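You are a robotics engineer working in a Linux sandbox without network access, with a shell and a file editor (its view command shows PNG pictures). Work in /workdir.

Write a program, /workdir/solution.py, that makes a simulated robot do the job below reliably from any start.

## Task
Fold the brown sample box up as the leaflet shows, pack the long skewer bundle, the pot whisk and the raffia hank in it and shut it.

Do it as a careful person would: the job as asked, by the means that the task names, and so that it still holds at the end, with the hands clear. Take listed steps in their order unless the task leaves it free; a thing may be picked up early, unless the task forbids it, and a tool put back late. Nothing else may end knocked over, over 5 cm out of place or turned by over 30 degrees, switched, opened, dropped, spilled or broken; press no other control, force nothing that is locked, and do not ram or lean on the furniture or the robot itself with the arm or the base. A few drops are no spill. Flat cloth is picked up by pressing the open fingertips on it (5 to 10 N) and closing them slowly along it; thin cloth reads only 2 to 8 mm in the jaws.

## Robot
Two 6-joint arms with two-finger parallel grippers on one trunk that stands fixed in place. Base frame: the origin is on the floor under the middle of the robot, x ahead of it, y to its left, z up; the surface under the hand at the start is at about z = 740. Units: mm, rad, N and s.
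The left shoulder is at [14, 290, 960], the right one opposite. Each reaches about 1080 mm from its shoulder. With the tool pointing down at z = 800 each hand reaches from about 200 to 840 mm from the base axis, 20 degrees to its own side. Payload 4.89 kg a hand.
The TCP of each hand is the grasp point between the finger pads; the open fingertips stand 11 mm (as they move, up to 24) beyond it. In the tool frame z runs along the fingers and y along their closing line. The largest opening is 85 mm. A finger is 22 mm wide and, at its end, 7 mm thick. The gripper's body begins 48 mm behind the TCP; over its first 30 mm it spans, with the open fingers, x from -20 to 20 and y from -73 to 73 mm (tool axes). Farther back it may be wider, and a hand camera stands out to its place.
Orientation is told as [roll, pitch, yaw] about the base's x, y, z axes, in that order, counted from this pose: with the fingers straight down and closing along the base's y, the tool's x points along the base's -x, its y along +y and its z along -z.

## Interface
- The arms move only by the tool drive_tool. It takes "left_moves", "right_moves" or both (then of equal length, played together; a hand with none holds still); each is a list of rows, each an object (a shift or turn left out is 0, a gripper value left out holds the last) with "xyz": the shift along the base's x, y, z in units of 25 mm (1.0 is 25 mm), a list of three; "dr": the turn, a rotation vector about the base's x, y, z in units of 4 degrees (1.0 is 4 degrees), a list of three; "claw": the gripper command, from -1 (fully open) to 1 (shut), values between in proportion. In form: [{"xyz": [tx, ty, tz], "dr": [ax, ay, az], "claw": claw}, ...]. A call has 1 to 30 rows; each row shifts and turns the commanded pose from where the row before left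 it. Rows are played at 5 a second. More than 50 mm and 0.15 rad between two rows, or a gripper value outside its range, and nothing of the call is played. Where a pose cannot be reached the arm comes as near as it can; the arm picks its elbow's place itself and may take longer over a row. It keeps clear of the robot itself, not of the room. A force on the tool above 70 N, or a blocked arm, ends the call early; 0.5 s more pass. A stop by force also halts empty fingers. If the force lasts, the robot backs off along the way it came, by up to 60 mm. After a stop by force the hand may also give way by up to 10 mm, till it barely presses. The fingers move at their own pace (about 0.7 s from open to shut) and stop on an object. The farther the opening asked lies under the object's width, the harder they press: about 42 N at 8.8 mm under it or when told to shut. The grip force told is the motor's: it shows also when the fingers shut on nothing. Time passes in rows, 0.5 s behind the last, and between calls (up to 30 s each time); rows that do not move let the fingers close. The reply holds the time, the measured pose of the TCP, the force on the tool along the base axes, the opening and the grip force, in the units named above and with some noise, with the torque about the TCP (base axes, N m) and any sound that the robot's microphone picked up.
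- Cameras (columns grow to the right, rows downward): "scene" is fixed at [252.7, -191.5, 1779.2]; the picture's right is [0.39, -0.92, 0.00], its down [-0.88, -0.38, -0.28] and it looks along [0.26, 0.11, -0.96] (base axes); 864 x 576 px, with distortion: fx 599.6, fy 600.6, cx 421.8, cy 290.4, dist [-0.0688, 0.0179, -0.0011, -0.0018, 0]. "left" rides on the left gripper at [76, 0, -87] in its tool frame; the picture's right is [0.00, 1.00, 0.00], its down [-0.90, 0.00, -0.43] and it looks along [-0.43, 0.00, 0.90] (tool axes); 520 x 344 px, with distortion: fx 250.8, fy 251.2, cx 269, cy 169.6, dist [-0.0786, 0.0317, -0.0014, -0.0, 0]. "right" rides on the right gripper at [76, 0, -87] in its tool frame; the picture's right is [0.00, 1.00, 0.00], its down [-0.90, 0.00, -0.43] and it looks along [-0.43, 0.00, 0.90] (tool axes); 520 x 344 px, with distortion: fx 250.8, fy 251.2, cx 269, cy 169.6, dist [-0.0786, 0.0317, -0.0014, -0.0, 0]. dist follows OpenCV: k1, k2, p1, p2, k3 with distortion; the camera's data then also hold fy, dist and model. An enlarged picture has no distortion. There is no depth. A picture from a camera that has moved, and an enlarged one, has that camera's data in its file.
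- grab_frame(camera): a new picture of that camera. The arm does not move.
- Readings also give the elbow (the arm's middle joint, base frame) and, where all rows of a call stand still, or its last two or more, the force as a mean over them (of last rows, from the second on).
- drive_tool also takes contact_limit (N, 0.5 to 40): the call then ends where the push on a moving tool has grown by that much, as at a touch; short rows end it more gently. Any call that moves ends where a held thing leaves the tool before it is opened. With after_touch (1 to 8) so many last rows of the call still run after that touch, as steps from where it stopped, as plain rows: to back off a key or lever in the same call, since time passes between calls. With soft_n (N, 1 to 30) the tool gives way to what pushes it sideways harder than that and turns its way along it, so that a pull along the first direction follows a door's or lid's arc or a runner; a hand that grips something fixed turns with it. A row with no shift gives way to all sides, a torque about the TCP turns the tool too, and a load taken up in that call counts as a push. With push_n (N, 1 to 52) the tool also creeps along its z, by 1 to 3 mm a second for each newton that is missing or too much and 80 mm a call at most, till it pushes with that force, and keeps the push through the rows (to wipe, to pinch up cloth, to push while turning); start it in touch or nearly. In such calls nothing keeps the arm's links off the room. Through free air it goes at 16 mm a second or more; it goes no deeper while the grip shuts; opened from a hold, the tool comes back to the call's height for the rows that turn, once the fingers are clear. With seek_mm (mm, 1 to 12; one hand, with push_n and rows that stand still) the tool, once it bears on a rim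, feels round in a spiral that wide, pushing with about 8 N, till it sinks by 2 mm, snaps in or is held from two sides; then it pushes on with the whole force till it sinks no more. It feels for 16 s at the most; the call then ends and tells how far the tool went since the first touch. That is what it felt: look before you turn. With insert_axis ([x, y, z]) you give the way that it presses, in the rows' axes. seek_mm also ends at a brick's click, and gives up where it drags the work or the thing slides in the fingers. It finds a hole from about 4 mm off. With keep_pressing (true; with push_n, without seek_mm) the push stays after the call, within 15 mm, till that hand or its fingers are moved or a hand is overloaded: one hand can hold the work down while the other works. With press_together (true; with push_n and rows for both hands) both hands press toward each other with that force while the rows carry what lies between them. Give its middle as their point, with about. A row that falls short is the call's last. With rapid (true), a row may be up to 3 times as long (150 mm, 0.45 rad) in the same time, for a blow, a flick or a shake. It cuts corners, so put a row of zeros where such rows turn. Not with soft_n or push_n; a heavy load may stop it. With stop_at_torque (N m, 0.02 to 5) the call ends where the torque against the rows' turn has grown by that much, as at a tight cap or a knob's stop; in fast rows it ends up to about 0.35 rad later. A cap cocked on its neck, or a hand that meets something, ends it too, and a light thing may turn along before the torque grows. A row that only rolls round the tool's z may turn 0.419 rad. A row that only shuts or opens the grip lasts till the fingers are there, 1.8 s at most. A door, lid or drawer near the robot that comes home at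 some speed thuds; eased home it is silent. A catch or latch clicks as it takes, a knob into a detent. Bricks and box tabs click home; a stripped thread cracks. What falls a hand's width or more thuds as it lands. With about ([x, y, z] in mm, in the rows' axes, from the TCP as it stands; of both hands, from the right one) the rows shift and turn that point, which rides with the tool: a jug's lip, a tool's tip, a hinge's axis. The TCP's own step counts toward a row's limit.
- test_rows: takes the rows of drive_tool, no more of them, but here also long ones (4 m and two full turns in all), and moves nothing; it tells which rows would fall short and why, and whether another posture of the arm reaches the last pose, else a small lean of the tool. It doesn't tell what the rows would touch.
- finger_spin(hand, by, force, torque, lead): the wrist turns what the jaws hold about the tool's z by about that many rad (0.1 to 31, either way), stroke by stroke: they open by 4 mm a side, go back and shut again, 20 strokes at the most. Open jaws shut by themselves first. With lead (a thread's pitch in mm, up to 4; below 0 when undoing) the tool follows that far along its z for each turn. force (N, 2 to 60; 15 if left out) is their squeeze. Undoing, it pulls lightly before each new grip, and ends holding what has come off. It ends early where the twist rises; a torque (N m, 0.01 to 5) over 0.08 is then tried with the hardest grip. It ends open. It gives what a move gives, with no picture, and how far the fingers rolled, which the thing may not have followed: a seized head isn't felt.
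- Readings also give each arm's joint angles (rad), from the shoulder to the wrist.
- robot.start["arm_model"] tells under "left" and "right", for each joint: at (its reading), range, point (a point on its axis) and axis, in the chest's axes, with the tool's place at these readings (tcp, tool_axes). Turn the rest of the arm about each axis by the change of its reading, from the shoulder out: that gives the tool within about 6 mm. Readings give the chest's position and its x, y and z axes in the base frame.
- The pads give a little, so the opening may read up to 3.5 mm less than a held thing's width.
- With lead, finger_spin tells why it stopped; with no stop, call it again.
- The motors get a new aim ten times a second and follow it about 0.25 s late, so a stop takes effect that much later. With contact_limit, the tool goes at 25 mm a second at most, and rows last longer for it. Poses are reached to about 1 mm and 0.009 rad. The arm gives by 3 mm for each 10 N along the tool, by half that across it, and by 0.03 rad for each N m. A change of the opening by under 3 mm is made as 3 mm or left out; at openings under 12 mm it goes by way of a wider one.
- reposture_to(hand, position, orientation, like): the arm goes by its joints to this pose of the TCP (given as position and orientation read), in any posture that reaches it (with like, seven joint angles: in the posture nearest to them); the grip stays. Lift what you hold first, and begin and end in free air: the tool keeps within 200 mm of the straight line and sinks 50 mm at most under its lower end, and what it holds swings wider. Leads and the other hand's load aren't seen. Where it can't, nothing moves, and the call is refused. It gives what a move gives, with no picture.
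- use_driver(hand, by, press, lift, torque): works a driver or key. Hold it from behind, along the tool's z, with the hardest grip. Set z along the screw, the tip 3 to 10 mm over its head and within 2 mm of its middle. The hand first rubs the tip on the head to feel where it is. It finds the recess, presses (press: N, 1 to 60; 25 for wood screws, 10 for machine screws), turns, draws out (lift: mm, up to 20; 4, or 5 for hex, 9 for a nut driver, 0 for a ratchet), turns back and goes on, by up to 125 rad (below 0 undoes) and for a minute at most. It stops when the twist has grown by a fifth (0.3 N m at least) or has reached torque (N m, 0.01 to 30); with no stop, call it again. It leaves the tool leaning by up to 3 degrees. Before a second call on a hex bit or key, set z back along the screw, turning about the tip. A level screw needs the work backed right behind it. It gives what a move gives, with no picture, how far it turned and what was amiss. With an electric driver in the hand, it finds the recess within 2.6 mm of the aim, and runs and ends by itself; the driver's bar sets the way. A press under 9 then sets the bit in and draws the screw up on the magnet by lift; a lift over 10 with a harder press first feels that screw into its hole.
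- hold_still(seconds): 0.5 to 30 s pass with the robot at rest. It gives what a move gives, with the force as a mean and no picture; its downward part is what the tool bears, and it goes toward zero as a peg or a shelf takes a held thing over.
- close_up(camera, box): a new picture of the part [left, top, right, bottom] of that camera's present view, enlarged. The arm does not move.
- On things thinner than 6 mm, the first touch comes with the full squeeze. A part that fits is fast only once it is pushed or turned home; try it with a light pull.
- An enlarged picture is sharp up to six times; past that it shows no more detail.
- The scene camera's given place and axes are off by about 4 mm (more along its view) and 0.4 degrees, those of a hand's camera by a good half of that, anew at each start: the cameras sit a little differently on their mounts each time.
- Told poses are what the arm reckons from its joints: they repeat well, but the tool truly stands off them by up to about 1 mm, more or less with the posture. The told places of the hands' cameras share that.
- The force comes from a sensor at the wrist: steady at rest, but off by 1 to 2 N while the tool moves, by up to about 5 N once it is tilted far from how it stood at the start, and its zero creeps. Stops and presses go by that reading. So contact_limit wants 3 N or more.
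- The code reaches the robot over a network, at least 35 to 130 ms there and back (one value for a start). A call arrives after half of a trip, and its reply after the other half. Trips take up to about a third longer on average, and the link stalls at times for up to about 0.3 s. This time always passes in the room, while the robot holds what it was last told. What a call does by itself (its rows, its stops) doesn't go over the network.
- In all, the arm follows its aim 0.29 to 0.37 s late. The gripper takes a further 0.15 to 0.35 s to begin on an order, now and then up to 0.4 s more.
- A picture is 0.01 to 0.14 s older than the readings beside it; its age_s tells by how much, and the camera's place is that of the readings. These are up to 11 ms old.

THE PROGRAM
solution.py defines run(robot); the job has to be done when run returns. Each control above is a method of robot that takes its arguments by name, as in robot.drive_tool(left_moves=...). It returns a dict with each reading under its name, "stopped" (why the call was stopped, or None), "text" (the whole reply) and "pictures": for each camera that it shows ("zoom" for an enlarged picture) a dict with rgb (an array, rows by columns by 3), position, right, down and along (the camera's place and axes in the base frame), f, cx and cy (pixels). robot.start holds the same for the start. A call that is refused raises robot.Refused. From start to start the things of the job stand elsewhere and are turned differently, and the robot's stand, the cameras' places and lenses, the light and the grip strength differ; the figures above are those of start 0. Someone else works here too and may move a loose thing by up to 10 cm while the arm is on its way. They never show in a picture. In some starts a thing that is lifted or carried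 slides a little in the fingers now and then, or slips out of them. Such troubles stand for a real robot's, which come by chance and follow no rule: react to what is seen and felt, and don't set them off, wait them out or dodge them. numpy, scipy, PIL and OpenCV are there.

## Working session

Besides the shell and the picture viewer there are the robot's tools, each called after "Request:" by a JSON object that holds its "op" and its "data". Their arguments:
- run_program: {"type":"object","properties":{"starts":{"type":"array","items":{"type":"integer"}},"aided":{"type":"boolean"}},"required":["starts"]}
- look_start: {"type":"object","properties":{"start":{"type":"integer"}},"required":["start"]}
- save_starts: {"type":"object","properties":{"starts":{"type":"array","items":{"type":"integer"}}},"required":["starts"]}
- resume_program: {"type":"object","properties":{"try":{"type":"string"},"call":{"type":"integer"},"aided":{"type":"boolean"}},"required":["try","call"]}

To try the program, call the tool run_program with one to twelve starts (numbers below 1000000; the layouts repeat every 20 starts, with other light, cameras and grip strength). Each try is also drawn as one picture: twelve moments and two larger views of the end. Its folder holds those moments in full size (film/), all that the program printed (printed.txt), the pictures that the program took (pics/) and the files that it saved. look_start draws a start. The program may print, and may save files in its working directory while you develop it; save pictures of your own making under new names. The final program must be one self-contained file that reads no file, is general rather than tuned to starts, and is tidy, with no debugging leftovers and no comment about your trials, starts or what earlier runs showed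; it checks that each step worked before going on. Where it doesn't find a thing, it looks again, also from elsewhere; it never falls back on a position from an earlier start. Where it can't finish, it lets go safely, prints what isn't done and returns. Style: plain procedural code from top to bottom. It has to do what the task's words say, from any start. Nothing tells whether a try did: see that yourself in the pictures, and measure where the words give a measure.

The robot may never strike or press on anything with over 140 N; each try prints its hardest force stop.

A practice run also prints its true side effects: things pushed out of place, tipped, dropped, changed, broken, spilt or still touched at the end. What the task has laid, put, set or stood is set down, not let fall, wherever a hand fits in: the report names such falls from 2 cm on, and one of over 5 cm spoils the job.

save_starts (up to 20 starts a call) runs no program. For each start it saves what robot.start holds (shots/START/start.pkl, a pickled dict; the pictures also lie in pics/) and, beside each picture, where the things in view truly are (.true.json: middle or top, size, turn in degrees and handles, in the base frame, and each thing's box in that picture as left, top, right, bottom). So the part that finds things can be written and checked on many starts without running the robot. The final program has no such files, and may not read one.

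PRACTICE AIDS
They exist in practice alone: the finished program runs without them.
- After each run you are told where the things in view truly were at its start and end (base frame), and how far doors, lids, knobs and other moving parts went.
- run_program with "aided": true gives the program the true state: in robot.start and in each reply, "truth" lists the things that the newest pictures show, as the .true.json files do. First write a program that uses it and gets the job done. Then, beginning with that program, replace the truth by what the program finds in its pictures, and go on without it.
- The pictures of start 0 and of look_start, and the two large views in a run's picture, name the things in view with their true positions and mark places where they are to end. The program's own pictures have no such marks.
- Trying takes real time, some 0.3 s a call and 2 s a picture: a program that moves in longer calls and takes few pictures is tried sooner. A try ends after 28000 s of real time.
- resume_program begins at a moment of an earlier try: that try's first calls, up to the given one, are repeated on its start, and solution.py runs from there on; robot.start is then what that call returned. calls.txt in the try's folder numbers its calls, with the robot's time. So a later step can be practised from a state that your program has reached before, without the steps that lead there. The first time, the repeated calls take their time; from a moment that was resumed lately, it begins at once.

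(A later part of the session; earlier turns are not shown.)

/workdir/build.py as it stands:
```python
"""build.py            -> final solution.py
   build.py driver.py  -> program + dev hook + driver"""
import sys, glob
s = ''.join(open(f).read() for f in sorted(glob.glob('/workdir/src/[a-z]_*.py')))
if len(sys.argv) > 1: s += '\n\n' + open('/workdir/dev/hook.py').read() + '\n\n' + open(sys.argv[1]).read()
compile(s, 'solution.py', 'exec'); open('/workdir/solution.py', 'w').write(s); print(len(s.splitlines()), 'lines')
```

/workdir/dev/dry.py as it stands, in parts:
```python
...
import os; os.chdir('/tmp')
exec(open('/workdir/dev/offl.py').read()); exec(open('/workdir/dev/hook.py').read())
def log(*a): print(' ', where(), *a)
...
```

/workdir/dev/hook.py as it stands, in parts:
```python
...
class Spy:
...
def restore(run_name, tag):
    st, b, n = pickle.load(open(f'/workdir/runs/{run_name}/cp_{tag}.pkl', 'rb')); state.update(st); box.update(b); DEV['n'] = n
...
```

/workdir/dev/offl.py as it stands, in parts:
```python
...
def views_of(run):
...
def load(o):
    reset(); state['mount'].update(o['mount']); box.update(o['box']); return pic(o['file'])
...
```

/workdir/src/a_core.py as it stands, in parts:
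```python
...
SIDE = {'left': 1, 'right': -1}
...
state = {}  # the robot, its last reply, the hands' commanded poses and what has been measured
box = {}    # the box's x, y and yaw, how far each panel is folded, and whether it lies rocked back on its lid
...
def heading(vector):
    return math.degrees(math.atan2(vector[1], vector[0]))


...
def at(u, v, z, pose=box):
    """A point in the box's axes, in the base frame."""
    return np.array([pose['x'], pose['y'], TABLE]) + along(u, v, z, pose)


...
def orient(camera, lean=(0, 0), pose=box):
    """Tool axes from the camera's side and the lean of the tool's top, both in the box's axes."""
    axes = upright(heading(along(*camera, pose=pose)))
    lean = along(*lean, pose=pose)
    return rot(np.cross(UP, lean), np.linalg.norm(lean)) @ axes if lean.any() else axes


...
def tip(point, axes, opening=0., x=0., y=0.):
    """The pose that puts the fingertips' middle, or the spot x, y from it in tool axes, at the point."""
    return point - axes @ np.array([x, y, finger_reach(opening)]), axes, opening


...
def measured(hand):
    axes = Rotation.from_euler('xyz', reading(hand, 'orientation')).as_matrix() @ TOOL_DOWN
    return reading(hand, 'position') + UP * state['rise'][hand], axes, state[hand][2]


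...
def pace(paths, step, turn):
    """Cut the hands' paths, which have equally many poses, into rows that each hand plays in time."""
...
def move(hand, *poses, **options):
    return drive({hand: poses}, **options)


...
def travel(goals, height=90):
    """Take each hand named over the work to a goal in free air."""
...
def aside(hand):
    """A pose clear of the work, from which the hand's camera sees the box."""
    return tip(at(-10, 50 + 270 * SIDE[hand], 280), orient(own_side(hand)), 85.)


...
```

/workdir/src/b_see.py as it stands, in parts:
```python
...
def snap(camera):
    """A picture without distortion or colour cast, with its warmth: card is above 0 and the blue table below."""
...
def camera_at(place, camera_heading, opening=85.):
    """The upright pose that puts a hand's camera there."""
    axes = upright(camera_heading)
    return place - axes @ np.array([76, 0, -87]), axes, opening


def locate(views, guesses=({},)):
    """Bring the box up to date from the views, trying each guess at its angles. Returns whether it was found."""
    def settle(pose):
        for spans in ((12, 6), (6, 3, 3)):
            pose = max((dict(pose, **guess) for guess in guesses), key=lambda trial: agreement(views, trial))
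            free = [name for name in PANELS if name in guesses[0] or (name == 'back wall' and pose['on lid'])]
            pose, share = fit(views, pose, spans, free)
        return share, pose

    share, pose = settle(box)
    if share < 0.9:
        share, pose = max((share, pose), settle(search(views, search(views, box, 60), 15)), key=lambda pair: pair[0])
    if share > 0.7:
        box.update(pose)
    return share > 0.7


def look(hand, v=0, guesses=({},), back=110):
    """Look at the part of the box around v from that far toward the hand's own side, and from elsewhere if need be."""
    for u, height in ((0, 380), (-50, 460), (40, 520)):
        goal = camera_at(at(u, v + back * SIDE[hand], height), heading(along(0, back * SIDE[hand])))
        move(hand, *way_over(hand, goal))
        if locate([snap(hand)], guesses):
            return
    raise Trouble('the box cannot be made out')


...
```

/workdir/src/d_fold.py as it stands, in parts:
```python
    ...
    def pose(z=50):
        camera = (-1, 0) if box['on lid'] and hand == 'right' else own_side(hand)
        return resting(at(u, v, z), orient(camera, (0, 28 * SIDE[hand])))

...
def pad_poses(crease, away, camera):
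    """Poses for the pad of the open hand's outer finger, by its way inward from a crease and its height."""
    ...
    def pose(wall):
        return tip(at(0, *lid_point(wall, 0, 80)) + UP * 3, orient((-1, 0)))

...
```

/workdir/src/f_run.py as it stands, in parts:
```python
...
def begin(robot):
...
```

View /workdir/v/m.png

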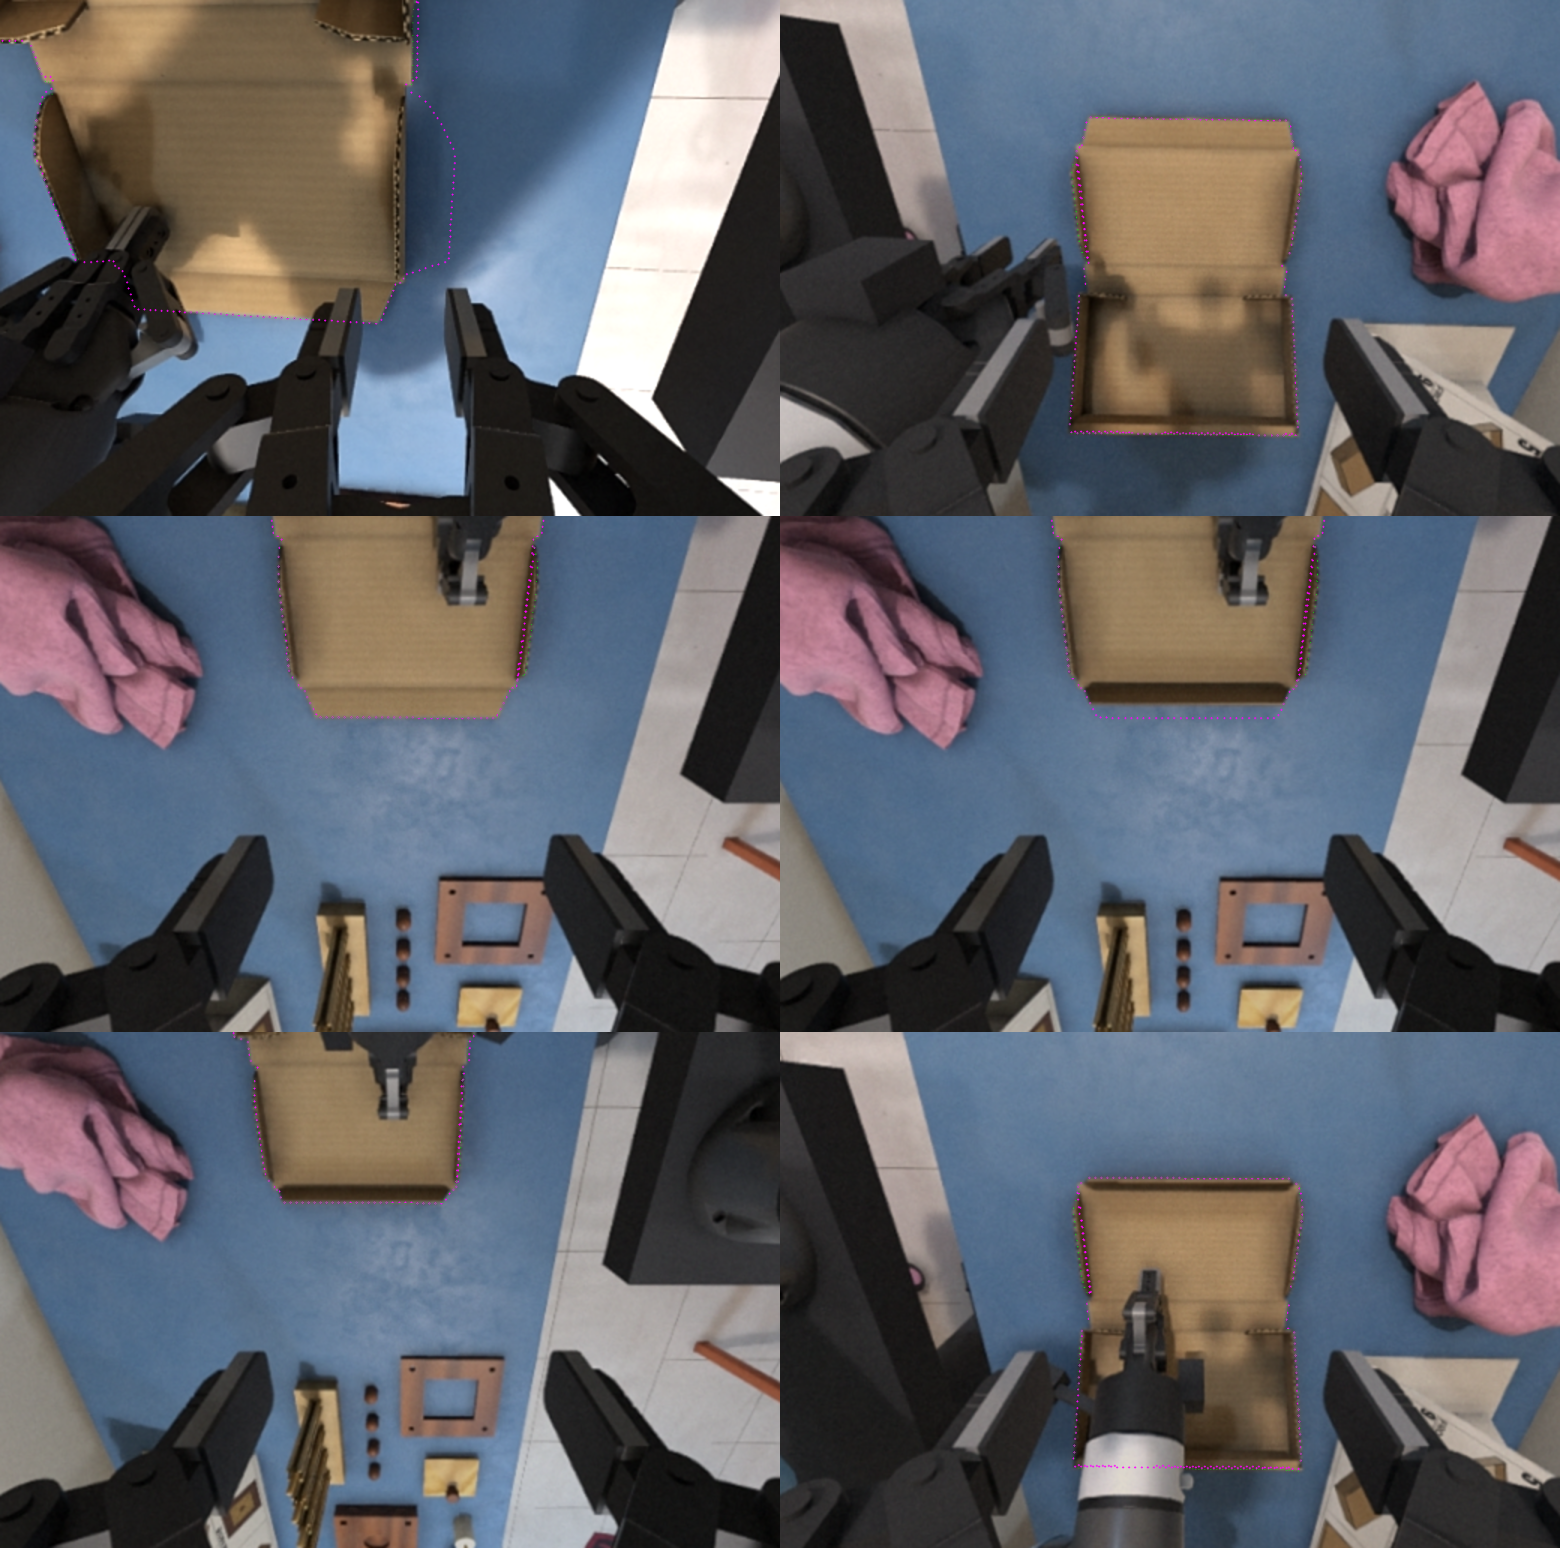

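```bash
cd /workdir; cat > dev/t_onlid.py <<'E'
exec(open('/workdir/dev/offl.py').read())
import inspect
src=open('/workdir/src/b_see.py').read(); i=src.index('def locate'); j=src.index('def look')
free_src=src[i:j]; ns=dict(globals()); 
fixed=free_src.replace(" or (name == 'back wall' and pose['on lid'])","").replace('def locate','def locate2'); exec(fixed)
for s in sys.argv[1:]:
    last=None
    for o in views_of(s):
        if not o['box']['on lid'] or o['camera']!='right' or 'watch' not in o['where']: continue
        T=o['TR']; k='lid' if 'lid' in T else 'back wall' if 'back wall' in T else None
        if not k: continue
        out=[]
        for f in (locate,locate2):
            v=load(o); f([v]); e=at(0,107.1 if k=='lid' else 69,0)[:2]-T[k]['pivot'][:2]; out.append(f"{e[0]:5.1f},{e[1]:5.1f} BW{box['back wall']:.0f}")
        v=load(o); e=at(0,107.1 if k=='lid' else 69,0)[:2]-T[k]['pivot'][:2]
        print(s,o['n'],f"before {e[0]:5.1f},{e[1]:5.1f} BW{box['back wall']:.0f} | free",out[0],'| fixed',out[1],'true BW',T.get('back wall',{}).get('now'))
E
python3 dev/t_onlid.py 059_start141 059_start144 059_start145 059_start156 059_start158 059_start153 059_start154 059_start157 059_start152 059_start159
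cat > dev/d_reach.py <<'E'
def run(robot):
    begin(robot); box.update(x=480., y=150., yaw=0.)
    travel({'left': aside('left'), 'right': camera_at(at(0, 0, 380), -90)})
    def ok(hand, goal):
        p, A, _ = state[hand]; r = robot.test_rows(**{hand + '_moves': [{'xyz': ((goal[0] - p) / 25).tolist(), 'dr': (np.degrees(Rotation.from_matrix(goal[1] @ A.T).as_rotvec()) / 4).tolist()}]})['text']
        return r
    first = True
    for y in (130, 180, 230):
        for z in (5, 60, 100, 140):
            lo, hi = 380, 520
            for _ in range(5):
                box.update(x=(lo + hi) / 2, y=y); t = ok('right', pad_poses((-107, 181), (-1, 0), (0, -1))(-23, z, 30.))
                good = 'short' not in t and 'meet' not in t and 'its end' not in t
                if first or (not good and y == 230 and z == 140 and _ == 0): print(good, t[:400]); first = False
                lo, hi = (lo, box['x']) if good else (box['x'], hi)
            print('y', y, 'z', z, 'min x', round(hi))
E
python3 build.py dev/d_reach.py
```

```text
059_start141 235 before  -0.1, -1.0 BW37 | free  -1.0, -3.9 BW39 | fixed  -1.0,  2.1 BW37 true BW 37.7
059_start141 272 before   0.8,  1.4 BW36 | free  -0.5, -4.5 BW39 | fixed  -0.4,  3.3 BW36 true BW 37.7
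059_start144 259 before   3.4,  1.8 BW37 | free   2.4,-11.7 BW41 | fixed   1.9,  1.0 BW37 true BW 37.3
059_start144 261 before   2.4,-11.7 BW41 | free   2.4,-10.8 BW41 | fixed   2.4,-11.4 BW41 true BW 37.3
059_start144 295 before   2.2,  4.6 BW36 | free   1.3,-11.4 BW41 | fixed   0.7,  1.1 BW36 true BW 37.2
059_start144 297 before   1.3,-11.4 BW41 | free   1.1,-10.0 BW40 | fixed   1.1,-11.1 BW41 true BW 37.2
059_start145 216 before   0.6,  1.7 BW37 | free  -0.1, -3.9 BW39 | fixed  -0.0,  2.5 BW37 true BW 37.5
059_start145 255 before   0.8,  3.2 BW37 | free  -0.6, -3.9 BW39 | fixed  -0.5,  1.4 BW37 true BW 37.5
059_start156 220 before  -1.5, -0.5 BW36 | free  -1.2, -2.3 BW39 | fixed  -0.6,  4.6 BW36 true BW 37.8
059_start156 257 before  -0.5,  0.7 BW36 | free  -0.6, -2.0 BW38 | fixed  -0.3,  4.9 BW36 true BW 37.8
059_start158 231 before  -0.8,  2.9 BW35 | free  -0.2, -1.4 BW38 | fixed  -0.1,  7.4 BW35 true BW 37.1
059_start158 268 before  -0.1,  3.9 BW34 | free   0.1, -1.2 BW37 | fixed  -0.0,  9.3 BW34 true BW 37.0
059_start153 241 before   2.0, -0.6 BW37 | free  -0.3, -6.6 BW40 | fixed   0.3,  1.8 BW37 true BW 37.7
059_start153 275 before   1.3,  1.4 BW38 | free  -1.2, -5.9 BW40 | fixed  -1.0, -0.2 BW38 true BW 37.7
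059_start154 231 before  -1.7,  0.8 BW34 | free  -0.8, -4.7 BW38 | fixed  -0.9,  4.7 BW34 true BW 36.6
059_start154 269 before  -1.7,  3.7 BW35 | free  -0.3, -4.7 BW38 | fixed  -0.7,  4.7 BW35 true BW 36.6
059_start157 243 before  -1.5, -0.1 BW36 | free   0.8,-12.5 BW42 | fixed   0.4,  5.0 BW36 true BW 37.8
059_start157 245 before   0.8,-12.5 BW42 | free   0.6,-12.6 BW41 | fixed   0.6,-13.1 BW42 true BW 37.8
059_start157 279 before  -1.7,  3.6 BW34 | free  -0.2,-11.5 BW41 | fixed  -1.7,  3.6 BW34 true BW 37.8
059_start157 281 before  -0.2,-11.5 BW41 | free  -0.4,-12.2 BW41 | fixed  -0.5,-11.7 BW41 true BW 37.8
059_start152 227 before   0.2,  2.0 BW36 | free   1.6,-10.5 BW39 | fixed   0.9, -2.9 BW36 true BW 35.8
059_start152 229 before   1.6,-10.5 BW39 | free   1.7,-11.6 BW39 | fixed   1.6,-10.4 BW39 true BW 35.8
059_start159 240 before   2.3,  0.4 BW37 | free   1.2, -4.9 BW39 | fixed   1.9,  3.2 BW37 true BW 37.8
1332 lines
```

Request:
{"op": "run_program", "data": {"starts": [145], "aided": true}}

```text
start 145: the program ran to its end; ended at 10 s after 61 calls; force stops 0; side effects: none; picture: runs/060_start145/film.png
truly, at the start (base frame, mm): brown sample box middle [384.0, 174.0, 741.0], turned 4.0 degrees; long skewer bundle middle [452.0, -331.0, 755.0], turned -16.0 degrees; brown sample box inside top [384.0, 175.0, 743.0], turned 4.0 degrees; pot whisk middle [470.0, -274.0, 753.0], turned -16.0 degrees; raffia hank middle [486.0, -216.0, 753.0], turned -16.0 degrees; goods tray middle [469.0, -273.0, 746.0], turned -16.0 degrees; leaflet middle [767.0, 43.0, 873.0], turned -91.0 degrees; pink t-shirt middle [767.0, 401.0, 772.0], its own corners (two of the hem, then the upper outer ends) [[846.0, 405.0, 741.0], [774.0, 397.0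, 741.0], [718.0, 499.0, 741.0], [822.0, 324.0, 741.0]], the middle of its top edge [683.0, 423.0, 745.0], 21% lying open; napkin middle [745.0, -300.0, 767.0], its own corners [[744.0, -337.0, 740.0], [794.0, -298.0, 741.0], [712.0, -174.0, 749.0], [644.0, -282.0, 740.0]], 22% lying open; brown sample box right back ear middle [508.0, 269.0, 741.0], turned to 0.0 degrees (shut 90.0, open 0.0); brown sample box right side middle [514.0, 182.0, 741.0], turned to 0.0 degrees (shut 90.0, open 0.0); brown sample box right lid wing middle [494.0, 355.0, 741.0], turned to 0.0 degrees (shut 90.0, open 0.0); brown sample box right front ear middle [519.0, 93.0, 741.0], turned to 0.0 degrees (shut 90.0, open 0.0); brown sample box back wall middle [378.0, 262.0, 741.0], turned to -0.0 degrees (shut 90.0, open 0.0); brown sample box lid middle [373.0, 345.0, 741.0], turned to 0.0 degrees (shut 90.0, open 0.0); brown sample box front wall middle [389.0, 85.0, 741.0], turned to -0.0 degrees (shut 90.0, open 0.0)
truly, at the end (base frame, mm): brown sample box middle [384.0, 174.0, 741.0], turned 4.0 degrees; long skewer bundle middle [452.0, -331.0, 755.0], turned -16.0 degrees; brown sample box inside top [384.0, 175.0, 743.0], turned 4.0 degrees; pot whisk middle [470.0, -274.0, 753.0], turned -16.0 degrees; raffia hank middle [486.0, -216.0, 753.0], turned -16.0 degrees; brown sample box right back ear middle [508.0, 269.0, 741.0], turned to 0.0 degrees (shut 90.0, open 0.0); brown sample box right side middle [514.0, 182.0, 741.0], turned to 0.0 degrees (shut 90.0, open 0.0); brown sample box lid flap middle [368.0, 423.0, 741.0], turned to 0.0 degrees (shut 90.0, open 0.0); brown sample box back wall middle [378.0, 262.0, 741.0], turned to -0.0 degrees (shut 90.0, open 0.0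); brown sample box right lid wing middle [494.0, 355.0, 741.0], turned to 0.0 degrees (shut 90.0, open 0.0); brown sample box right front ear middle [519.0, 93.0, 741.0], turned to 0.0 degrees (shut 90.0, open 0.0); brown sample box lid middle [373.0, 345.0, 741.0], turned to 0.0 degrees (shut 90.0, open 0.0); brown sample box front wall middle [389.0, 85.0, 741.0], turned to -0.0 degrees (shut 90.0, open 0.0); brown sample box wall top middle [391.0, 63.0, 741.0], turned to -0.0 degrees (shut 90.0, open 0.0); brown sample box inner wall middle [392.0, 41.0, 741.0], turned to 0.0 degrees (shut 90.0, open 0.0); brown sample box left back ear middle [248.0, 253.0, 741.0], turned to 0.0 degrees (shut 90.0, open 0.0)
truly, parts that move: brown sample box right back ear turns from 90 (shut) to 0 (open) degrees: 0 at the start, 0 to 0 on the way, 0 at the end; brown sample box right side turns from 90 (shut) to 0 (open) degrees: 0 at the start, 0 to 0 on the way, 0 at the end; brown sample box right lid wing turns from 90 (shut) to 0 (open) degrees: 0 at the start, 0 to 0 on the way, 0 at the end; brown sample box right front ear turns from 90 (shut) to 0 (open) degrees: 0 at the start, 0 to 0 on the way, 0 at the end; brown sample box back wall turns from 90 (shut) to 0 (open) degrees: -0 at the start, -0 to -0 on the way, -0 at the end; brown sample box lid turns from 90 (shut) to 0 (open) degrees: 0 at the start, 0 to 0 on the way, 0 at the end; brown sample box front wall turns from 90 (shut) to 0 (open) degrees: -0 at the start, -0 to -0 on the way, -0 at the end; brown sample box lid flap turns from 90 (shut) to 0 (open) degrees: 0 at the start, 0 to 0 on the way, 0 at the end
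True every row is in reach
y 130 z 5 min x 393
y 130 z 60 min x 384
y 130 z 100 min x 398
y 130 z 140 min x 398
y 180 z 5 min x 415
y 180 z 60 min x 398
y 180 z 100 min x 384
y 180 z 140 min x 384
y 230 z 5 min x 424
y 230 z 60 min x 406
y 230 z 100 min x 384
y 230 z 140 min x 384
```

```bash
cd /workdir; cat > dev/d_reach.py <<'E'
def run(robot):
    begin(robot); box.update(x=466., y=218.4, yaw=0.)
    print({k: robot.start[k] for k in ('left_elbow', 'right_elbow', 'left_joint angles', 'right_joint angles')})
    def ok(hand, goal):
        p, A, _ = state[hand]; return robot.test_rows(**{hand + '_moves': [{'xyz': ((goal[0] - p) / 25).tolist(), 'dr': (np.degrees(Rotation.from_matrix(goal[1] @ A.T).as_rotvec()) / 4).tolist()}]})['text']
    p, A, w = state['right']
    for d in ((0, 0, 70), (0, 0, 90), (0, 0, 120), (-20, 0, 90), (20, 0, 90), (0, -20, 90), (0, -40, 100), (-20, -20, 100), (0, 0, -40), (-30, 0, -40), (0, 20, -40)):
        print(d, ok('right', (p + d, A, w))[:260])
E
python3 build.py dev/d_reach.py
```

```text
1324 lines
```

Request:
{"op": "resume_program", "data": {"try": "059_start145", "call": 228, "aided": true}}

```text
start 145: the program ran to its end; ended at 599 s after 11 calls; force stops 0; side effects: sample box lid is still touched; picture: runs/061_start145/film.png
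truly, at the start (base frame, mm): brown sample box middle [384.0, 174.0, 741.0], turned 4.0 degrees; long skewer bundle middle [452.0, -331.0, 755.0], turned -16.0 degrees; brown sample box inside top [384.0, 175.0, 743.0], turned 4.0 degrees; pot whisk middle [470.0, -274.0, 753.0], turned -16.0 degrees; raffia hank middle [486.0, -216.0, 753.0], turned -16.0 degrees; goods tray middle [469.0, -273.0, 746.0], turned -16.0 degrees; leaflet middle [767.0, 43.0, 873.0], turned -91.0 degrees; pink t-shirt middle [767.0, 401.0, 772.0], its own corners (two of the hem, then the upper outer ends) [[846.0, 405.0, 741.0], [774.0, 397.0, 741.0], [718.0, 499.0, 741.0], [822.0, 324.0, 741.0]], the middle of its top edge [683.0, 423.0, 745.0], 21% lying open; napkin middle [745.0, -300.0, 767.0], its own corners [[744.0, -337.0, 740.0], [794.0, -298.0, 741.0], [712.0, -174.0, 749.0], [644.0, -282.0, 740.0]], 22% lying open; brown sample box right back ear middle [508.0, 269.0, 741.0], turned to 0.0 degrees (shut 90.0, open 0.0); brown sample box right side middle [514.0, 182.0, 741.0], turned to 0.0 degrees (shut 90.0, open 0.0); brown sample box right lid wing middle [494.0, 355.0, 741.0], turned to 0.0 degrees (shut 90.0, open 0.0); brown sample box right front ear middle [519.0, 93.0, 741.0], turned to 0.0 degrees (shut 90.0, open 0.0); brown sample box back wall middle [378.0, 262.0, 741.0], turned to -0.0 degrees (shut 90.0, open 0.0); brown sample box lid middle [373.0, 345.0, 741.0], turned to 0.0 degrees (shut 90.0, open 0.0); brown sample box front wall middle [389.0, 85.0, 741.0], turned to -0.0 degrees (shut 90.0, open 0.0)
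truly, at the end (base frame, mm): brown sample box middle [468.0, 234.0, 784.0], turned 0.0 degrees; long skewer bundle middle [452.0, -331.0, 755.0], turned -16.0 degrees; brown sample box inside top [468.0, 236.0, 784.0], turned 0.0 degrees; pot whisk middle [470.0, -274.0, 753.0], turned -16.0 degrees; raffia hank middle [486.0, -216.0, 753.0], turned -16.0 degrees; brown sample box right lid wing middle [573.0, 394.0, 755.0], turned to 95.6 degrees (shut 90.0, open 0.0); brown sample box left lid wing middle [361.0, 393.0, 756.0], turned to 92.2 degrees (shut 90.0, open 0.0); brown sample box lid middle [468.0, 391.0, 741.0], turned to 0.0 degrees (shut 90.0, open 0.0); brown sample box lid flap middle [468.0, 469.0, 747.0], turned to 22.1 degrees (shut 90.0, open 0.0); brown sample box left back ear middle [378.0, 296.0, 759.0], turned to 93.1 degrees (shut 90.0, open 0.0); brown sample box right back ear middle [558.0, 298.0, 758.0], turned to 90.2 degrees (shut 90.0, open 0.0); brown sample box back wall middle [468.0, 308.0, 742.0], turned to 37.5 degrees (shut 90.0, open 0.0); brown sample box left side middle [357.0, 245.0, 799.0], turned to 90.1 degrees (shut 90.0, open 0.0); brown sample box right side middle [580.0, 246.0, 799.0], turned to 90.3 degrees (shut 90.0, open 0.0); brown sample box wall top middle [468.0, 205.0, 854.0], turned to 93.7 degrees (shut 90.0, open 0.0); pink t-shirt middle [767.0, 401.0, 772.0], its own corners (two of the hem, then the upper outer ends) [[846.0, 405.0, 741.0], [774.0, 397.0, 741.0], [718.0, 499.0, 741.0], [822.0, 324.0, 741.0]], the middle of its top edge [683.0, 423.0, 745.0], 21% lying open
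truly, parts that move: brown sample box right back ear turns from 90 (shut) to 0 (open) degrees: 0 at the start, -78.7 to 172 on the way, 90.2 at the end; brown sample box right side turns from 90 (shut) to 0 (open) degrees: 0 at the start, 0 to 160.6 on the way, 90.3 at the end; brown sample box right lid wing turns from 90 (shut) to 0 (open) degrees: 0 at the start, 0 to 166.2 on the way, 95.6 at the end; brown sample box right front ear turns from 90 (shut) to 0 (open) degrees: 0 at the start, -78.8 to 172 on the way, 89.5 at the end; brown sample box back wall turns from 90 (shut) to 0 (open) degrees: -0 at the start, -0.1 to 89.6 on the way, 37.5 at the end; brown sample box lid turns from 90 (shut) to 0 (open) degrees: 0 at the start, 0 to 10.4 on the way, 0 at the end; brown sample box front wall turns from 90 (shut) to 0 (open) degrees: -0 at the start, -0 to 90.7 on the way, 89.2 at the end; brown sample box wall top turns from 90 (shut) to 0 (open) degrees: -0 at the start, -0 to 98.6 on the way, 93.7 at the end
{'left_elbow': [215.2, 501.0, 1347.0], 'right_elbow': [225.0, -82.2, 1158.9], 'left_joint angles': [-0.525, 0.424, 0.0, 2.204, 2.372, 1.143, -2.152], 'right_joint angles': [1.098, 1.084, 0.0, 0.777, 1.899, 1.646, -0.48]}
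(0, 0, 70) every row is in reach
(0, 0, 90) right hand would fall short: row 1 (row 1: the arm would meet the other arm; short by 17.0 mm and 0.0 rad; no clear posture reaches the last pose from here; it does with the tool turned by [0.192, 0.192, 0.017] rad about the base axes)
(0, 0, 120) right hand would fall short: row 1 (row 1: the arm would meet the other arm; short by 46.0 mm and 0.0 rad; no clear posture reaches the last pose from here; it does with the tool turned by [0.192, 0.192, 0.017] rad about the base axes)
(-20, 0, 90) right hand would fall short: row 1 (row 1: the arm would meet the other arm; short by 46.0 mm and 0.0 rad; no clear posture reaches the last pose from here; it does with the tool turned by [0.192, 0.192, 0.017] rad about the base axes)
(20, 0, 90) every row is in reach
(0, -20, 90) every row is in reach
(0, -40, 100) every row is in reach
(-20, -20, 100) right hand would fall short: row 1 (row 1: the arm would meet the other arm; short by 45.0 mm and 0.0 rad; no clear posture reaches the last pose from here; it does with the tool turned by [0.192, 0.192, 0.017] rad about the base axes)
(0, 0, -40) every row is in reach
(-30, 0, -40) right hand would fall short: row 1 (row 1: the arm would meet the other arm; short by 38.0 mm and 0.0 rad; no clear posture reaches the last pose from here; it does with the tool turned by [0.192, 0.192, 0.017] rad about the base axes)
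(0, 20, -40) every row is in reach
```

```bash
cd /workdir
cat > dev/d_tuck.py <<'E'
def run(robot):
    begin(Spy(robot)); restore('059_start144', '3'); box.update(x=472.2, y=129.3, yaw=-0.3); box.update({'front wall': 53, 'wall top': 53})
    for h in SIDE: state[h] = (None, None, 85. if h == 'right' else 0.); state[h] = measured(h)
    def span(outer, inner):
        gap = np.subtract(inner, outer); opening = np.linalg.norm(gap)
        return tip(at(-61, *outer), orient((-1, 0), (0, -heading(gap))), opening, y=-opening / 2)
    travel({'right': span((-140, 60), (-110, 89))})
    move('right', span((-135, 34), (-105, 65)), step=20)
    rows = pace({'right': [span((-100, 35), (-68, 67)), span((-71, 32), (-38.5, 62.5)), span((-70.5, 31), (-33.5, 53)), span((-70, 28), (-30.5, 38.2))]}, 3, 5)
    for i in range(0, len(rows), 3):
        move('right', *[r['right'][1] for r in rows[i:i + 3]], step=3.1, turn=5.1)
        if i in (9, 15, 18, 21, 27): snap('right')
E
python3 build.py dev/d_tuck.py
```

```text
1328 lines
```

Request:
{"op": "resume_program", "data": {"try": "059_start144", "call": 138, "aided": true}}

```text
start 144: the program ran to its end; ended at 401 s after 17 calls; force stops 0; side effects: sample box is still touched; sample box front is still touched; sample box inner is still touched; picture: runs/062_start144/film.png
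truly, at the start (base frame, mm): brown sample box middle [397.0, 58.0, 741.0], turned 159.0 degrees; long skewer bundle middle [495.0, -413.0, 755.0], turned 41.0 degrees; brown sample box inside top [397.0, 57.0, 743.0], turned 159.0 degrees; pot whisk middle [456.0, -367.0, 753.0], turned 41.0 degrees; raffia hank middle [416.0, -322.0, 753.0], turned 41.0 degrees; napkin middle [745.0, -400.0, 767.0], its own corners [[744.0, -437.0, 740.0], [794.0, -398.0, 741.0], [712.0, -273.0, 749.0], [644.0, -382.0, 740.0]], 22% lying open; goods tray middle [455.0, -368.0, 746.0], turned 41.0 degrees; brown sample box left side middle [520.0, 12.0, 741.0], turned to 0.0 degrees (shut 90.0, open 0.0); brown sample box left front ear middle [551.0, 96.0, 741.0], turned to 0.0 degrees (shut 90.0, open 0.0); leaflet middle [795.0, -19.0, 873.0], turned -91.0 degrees; brown sample box left back ear middle [489.0, -69.0, 741.0], turned to 0.0 degrees (shut 90.0, open 0.0); brown sample box front wall middle [428.0, 141.0, 741.0], turned to -0.0 degrees (shut 90.0, open 0.0); brown sample box wall top middle [436.0, 162.0, 741.0], turned to -0.0 degrees (shut 90.0, open 0.0); brown sample box inner wall middle [444.0, 182.0, 741.0], turned to 0.0 degrees (shut 90.0, open 0.0); brown sample box back wall middle [366.0, -24.0, 741.0], turned to -0.0 degrees (shut 90.0, open 0.0); brown sample box left lid wing middle [450.0, -147.0, 741.0], turned to 0.0 degrees (shut 90.0, open 0.0)
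truly, at the end (base frame, mm): brown sample box middle [472.0, 130.0, 741.0], turned 0.0 degrees; long skewer bundle middle [495.0, -413.0, 755.0], turned 41.0 degrees; brown sample box inside top [472.0, 131.0, 743.0], turned 0.0 degrees; pot whisk middle [456.0, -367.0, 753.0], turned 41.0 degrees; raffia hank middle [416.0, -322.0, 753.0], turned 41.0 degrees; brown sample box back wall middle [472.0, 218.0, 742.0], turned to 0.0 degrees (shut 90.0, open 0.0); brown sample box left front ear middle [384.0, 65.0, 760.0], turned to 91.7 degrees (shut 90.0, open 0.0); brown sample box wall top middle [472.0, 65.0, 780.0], turned to 87.5 degrees (shut 90.0, open 0.0); brown sample box inner wall middle [472.0, 87.0, 779.0], turned to 5.3 degrees (shut 90.0, open 0.0); brown sample box front wall middle [472.0, 61.0, 761.0], turned to 90.7 degrees (shut 90.0, open 0.0); brown sample box left side middle [361.0, 130.0, 761.0], turned to 90.4 degrees (shut 90.0, open 0.0); brown sample box lid middle [473.0, 301.0, 742.0], turned to -0.0 degrees (shut 90.0, open 0.0); brown sample box left back ear middle [346.0, 212.0, 760.0], turned to -42.5 degrees (shut 90.0, open 0.0); brown sample box right back ear middle [598.0, 212.0, 760.0], turned to -41.0 degrees (shut 90.0, open 0.0); brown sample box right side middle [584.0, 129.0, 761.0], turned to 90.1 degrees (shut 90.0, open 0.0); brown sample box left lid wing middle [352.0, 304.0, 742.0], turned to 0.0 degrees (shut 90.0, open 0.0)
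truly, parts that move: brown sample box left side turns from 90 (shut) to 0 (open) degrees: 0 at the start, 0 to 161.4 on the way, 90.4 at the end; brown sample box left front ear turns from 90 (shut) to 0 (open) degrees: 0 at the start, -78.9 to 172 on the way, 91.7 at the end; brown sample box left back ear turns from 90 (shut) to 0 (open) degrees: 0 at the start, -78.9 to 0.1 on the way, -42.5 at the end; brown sample box front wall turns from 90 (shut) to 0 (open) degrees: -0 at the start, -0 to 90.8 on the way, 90.7 at the end; brown sample box wall top turns from 90 (shut) to 0 (open) degrees: -0 at the start, -0 to 97.7 on the way, 87.5 at the end; brown sample box inner wall turns from 90 (shut) to 0 (open) degrees: 0 at the start, 0 to 14.8 on the way, 5.3 at the end; brown sample box back wall turns from 90 (shut) to 0 (open) degrees: -0 at the start, -0 to 1.1 on the way, 0 at the end; brown sample box left lid wing turns from 90 (shut) to 0 (open) degrees: 0 at the start, 0 to 0 on the way, 0 at the end
```

```bash
cd /workdir; cut -c1-200 runs/062_start144/log.txt
```

```text
[119] run:1323 R(-60.6,-124.4,74.7) F(-0,-0,0) w42.1 |d 0.0,0.7,0.3 NS=90 FS=90 NFE=92 FFE=91 NBE=-42 FBE=-41 FW=52 WT=56
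[120] run:1324 R(-60.5,-119.3,49.6) F(0,-0,-0) w42.1 |d 0.0,0.7,0.3 
[121] run:1327 R(-59.9,-111.1,49.7) F(0,-1,-0) w42.1 |d 0.0,0.7,0.3 
[122] run:1327 R(-60.3,-103.1,49.7) F(-0,-1,0) w45.2 |d 0.0,0.7,0.3 
[123] run:1327 R(-60.6,-95.1,50.8) F(0,-1,-0) w45.2 |d 0.0,0.7,0.3 FW=56
[124] run:1327 R(-60.5,-86.2,51.0) F(0,-2,-0) w45.2 |d 0.0,0.7,0.3 FW=62 WT=58
[126] run:1327 R(-60.5,-77.7,49.8) F(1,-2,0) w45.2 |d 0.0,0.7,0.3 FW=67 WT=62
[127] run:1327 R(-60.5,-69.3,49.4) F(0,-2,0) w45.2 |d 0.0,0.5,0.2 FW=73 WT=63
[129] run:1327 R(-60.3,-60.1,47.7) F(1,-2,0) w45.2 |d 0.0,0.5,0.2 FW=78 WT=65 IW=2
[131] run:1327 R(-61.0,-53.3,45.9) F(1,-2,0) w43.7 |d 0.0,0.5,0.2 FW=88 WT=61
[133] run:1327 R(-61.1,-51.2,40.5) F(-0,-2,1) w42.9 |d 0.0,0.5,0.2 WT=73
[134] run:1327 R(-61.1,-50.1,33.8) F(-1,-4,3) w40.0 |d 0.0,0.5,0.2 FW=91 WT=88 IW=5
```

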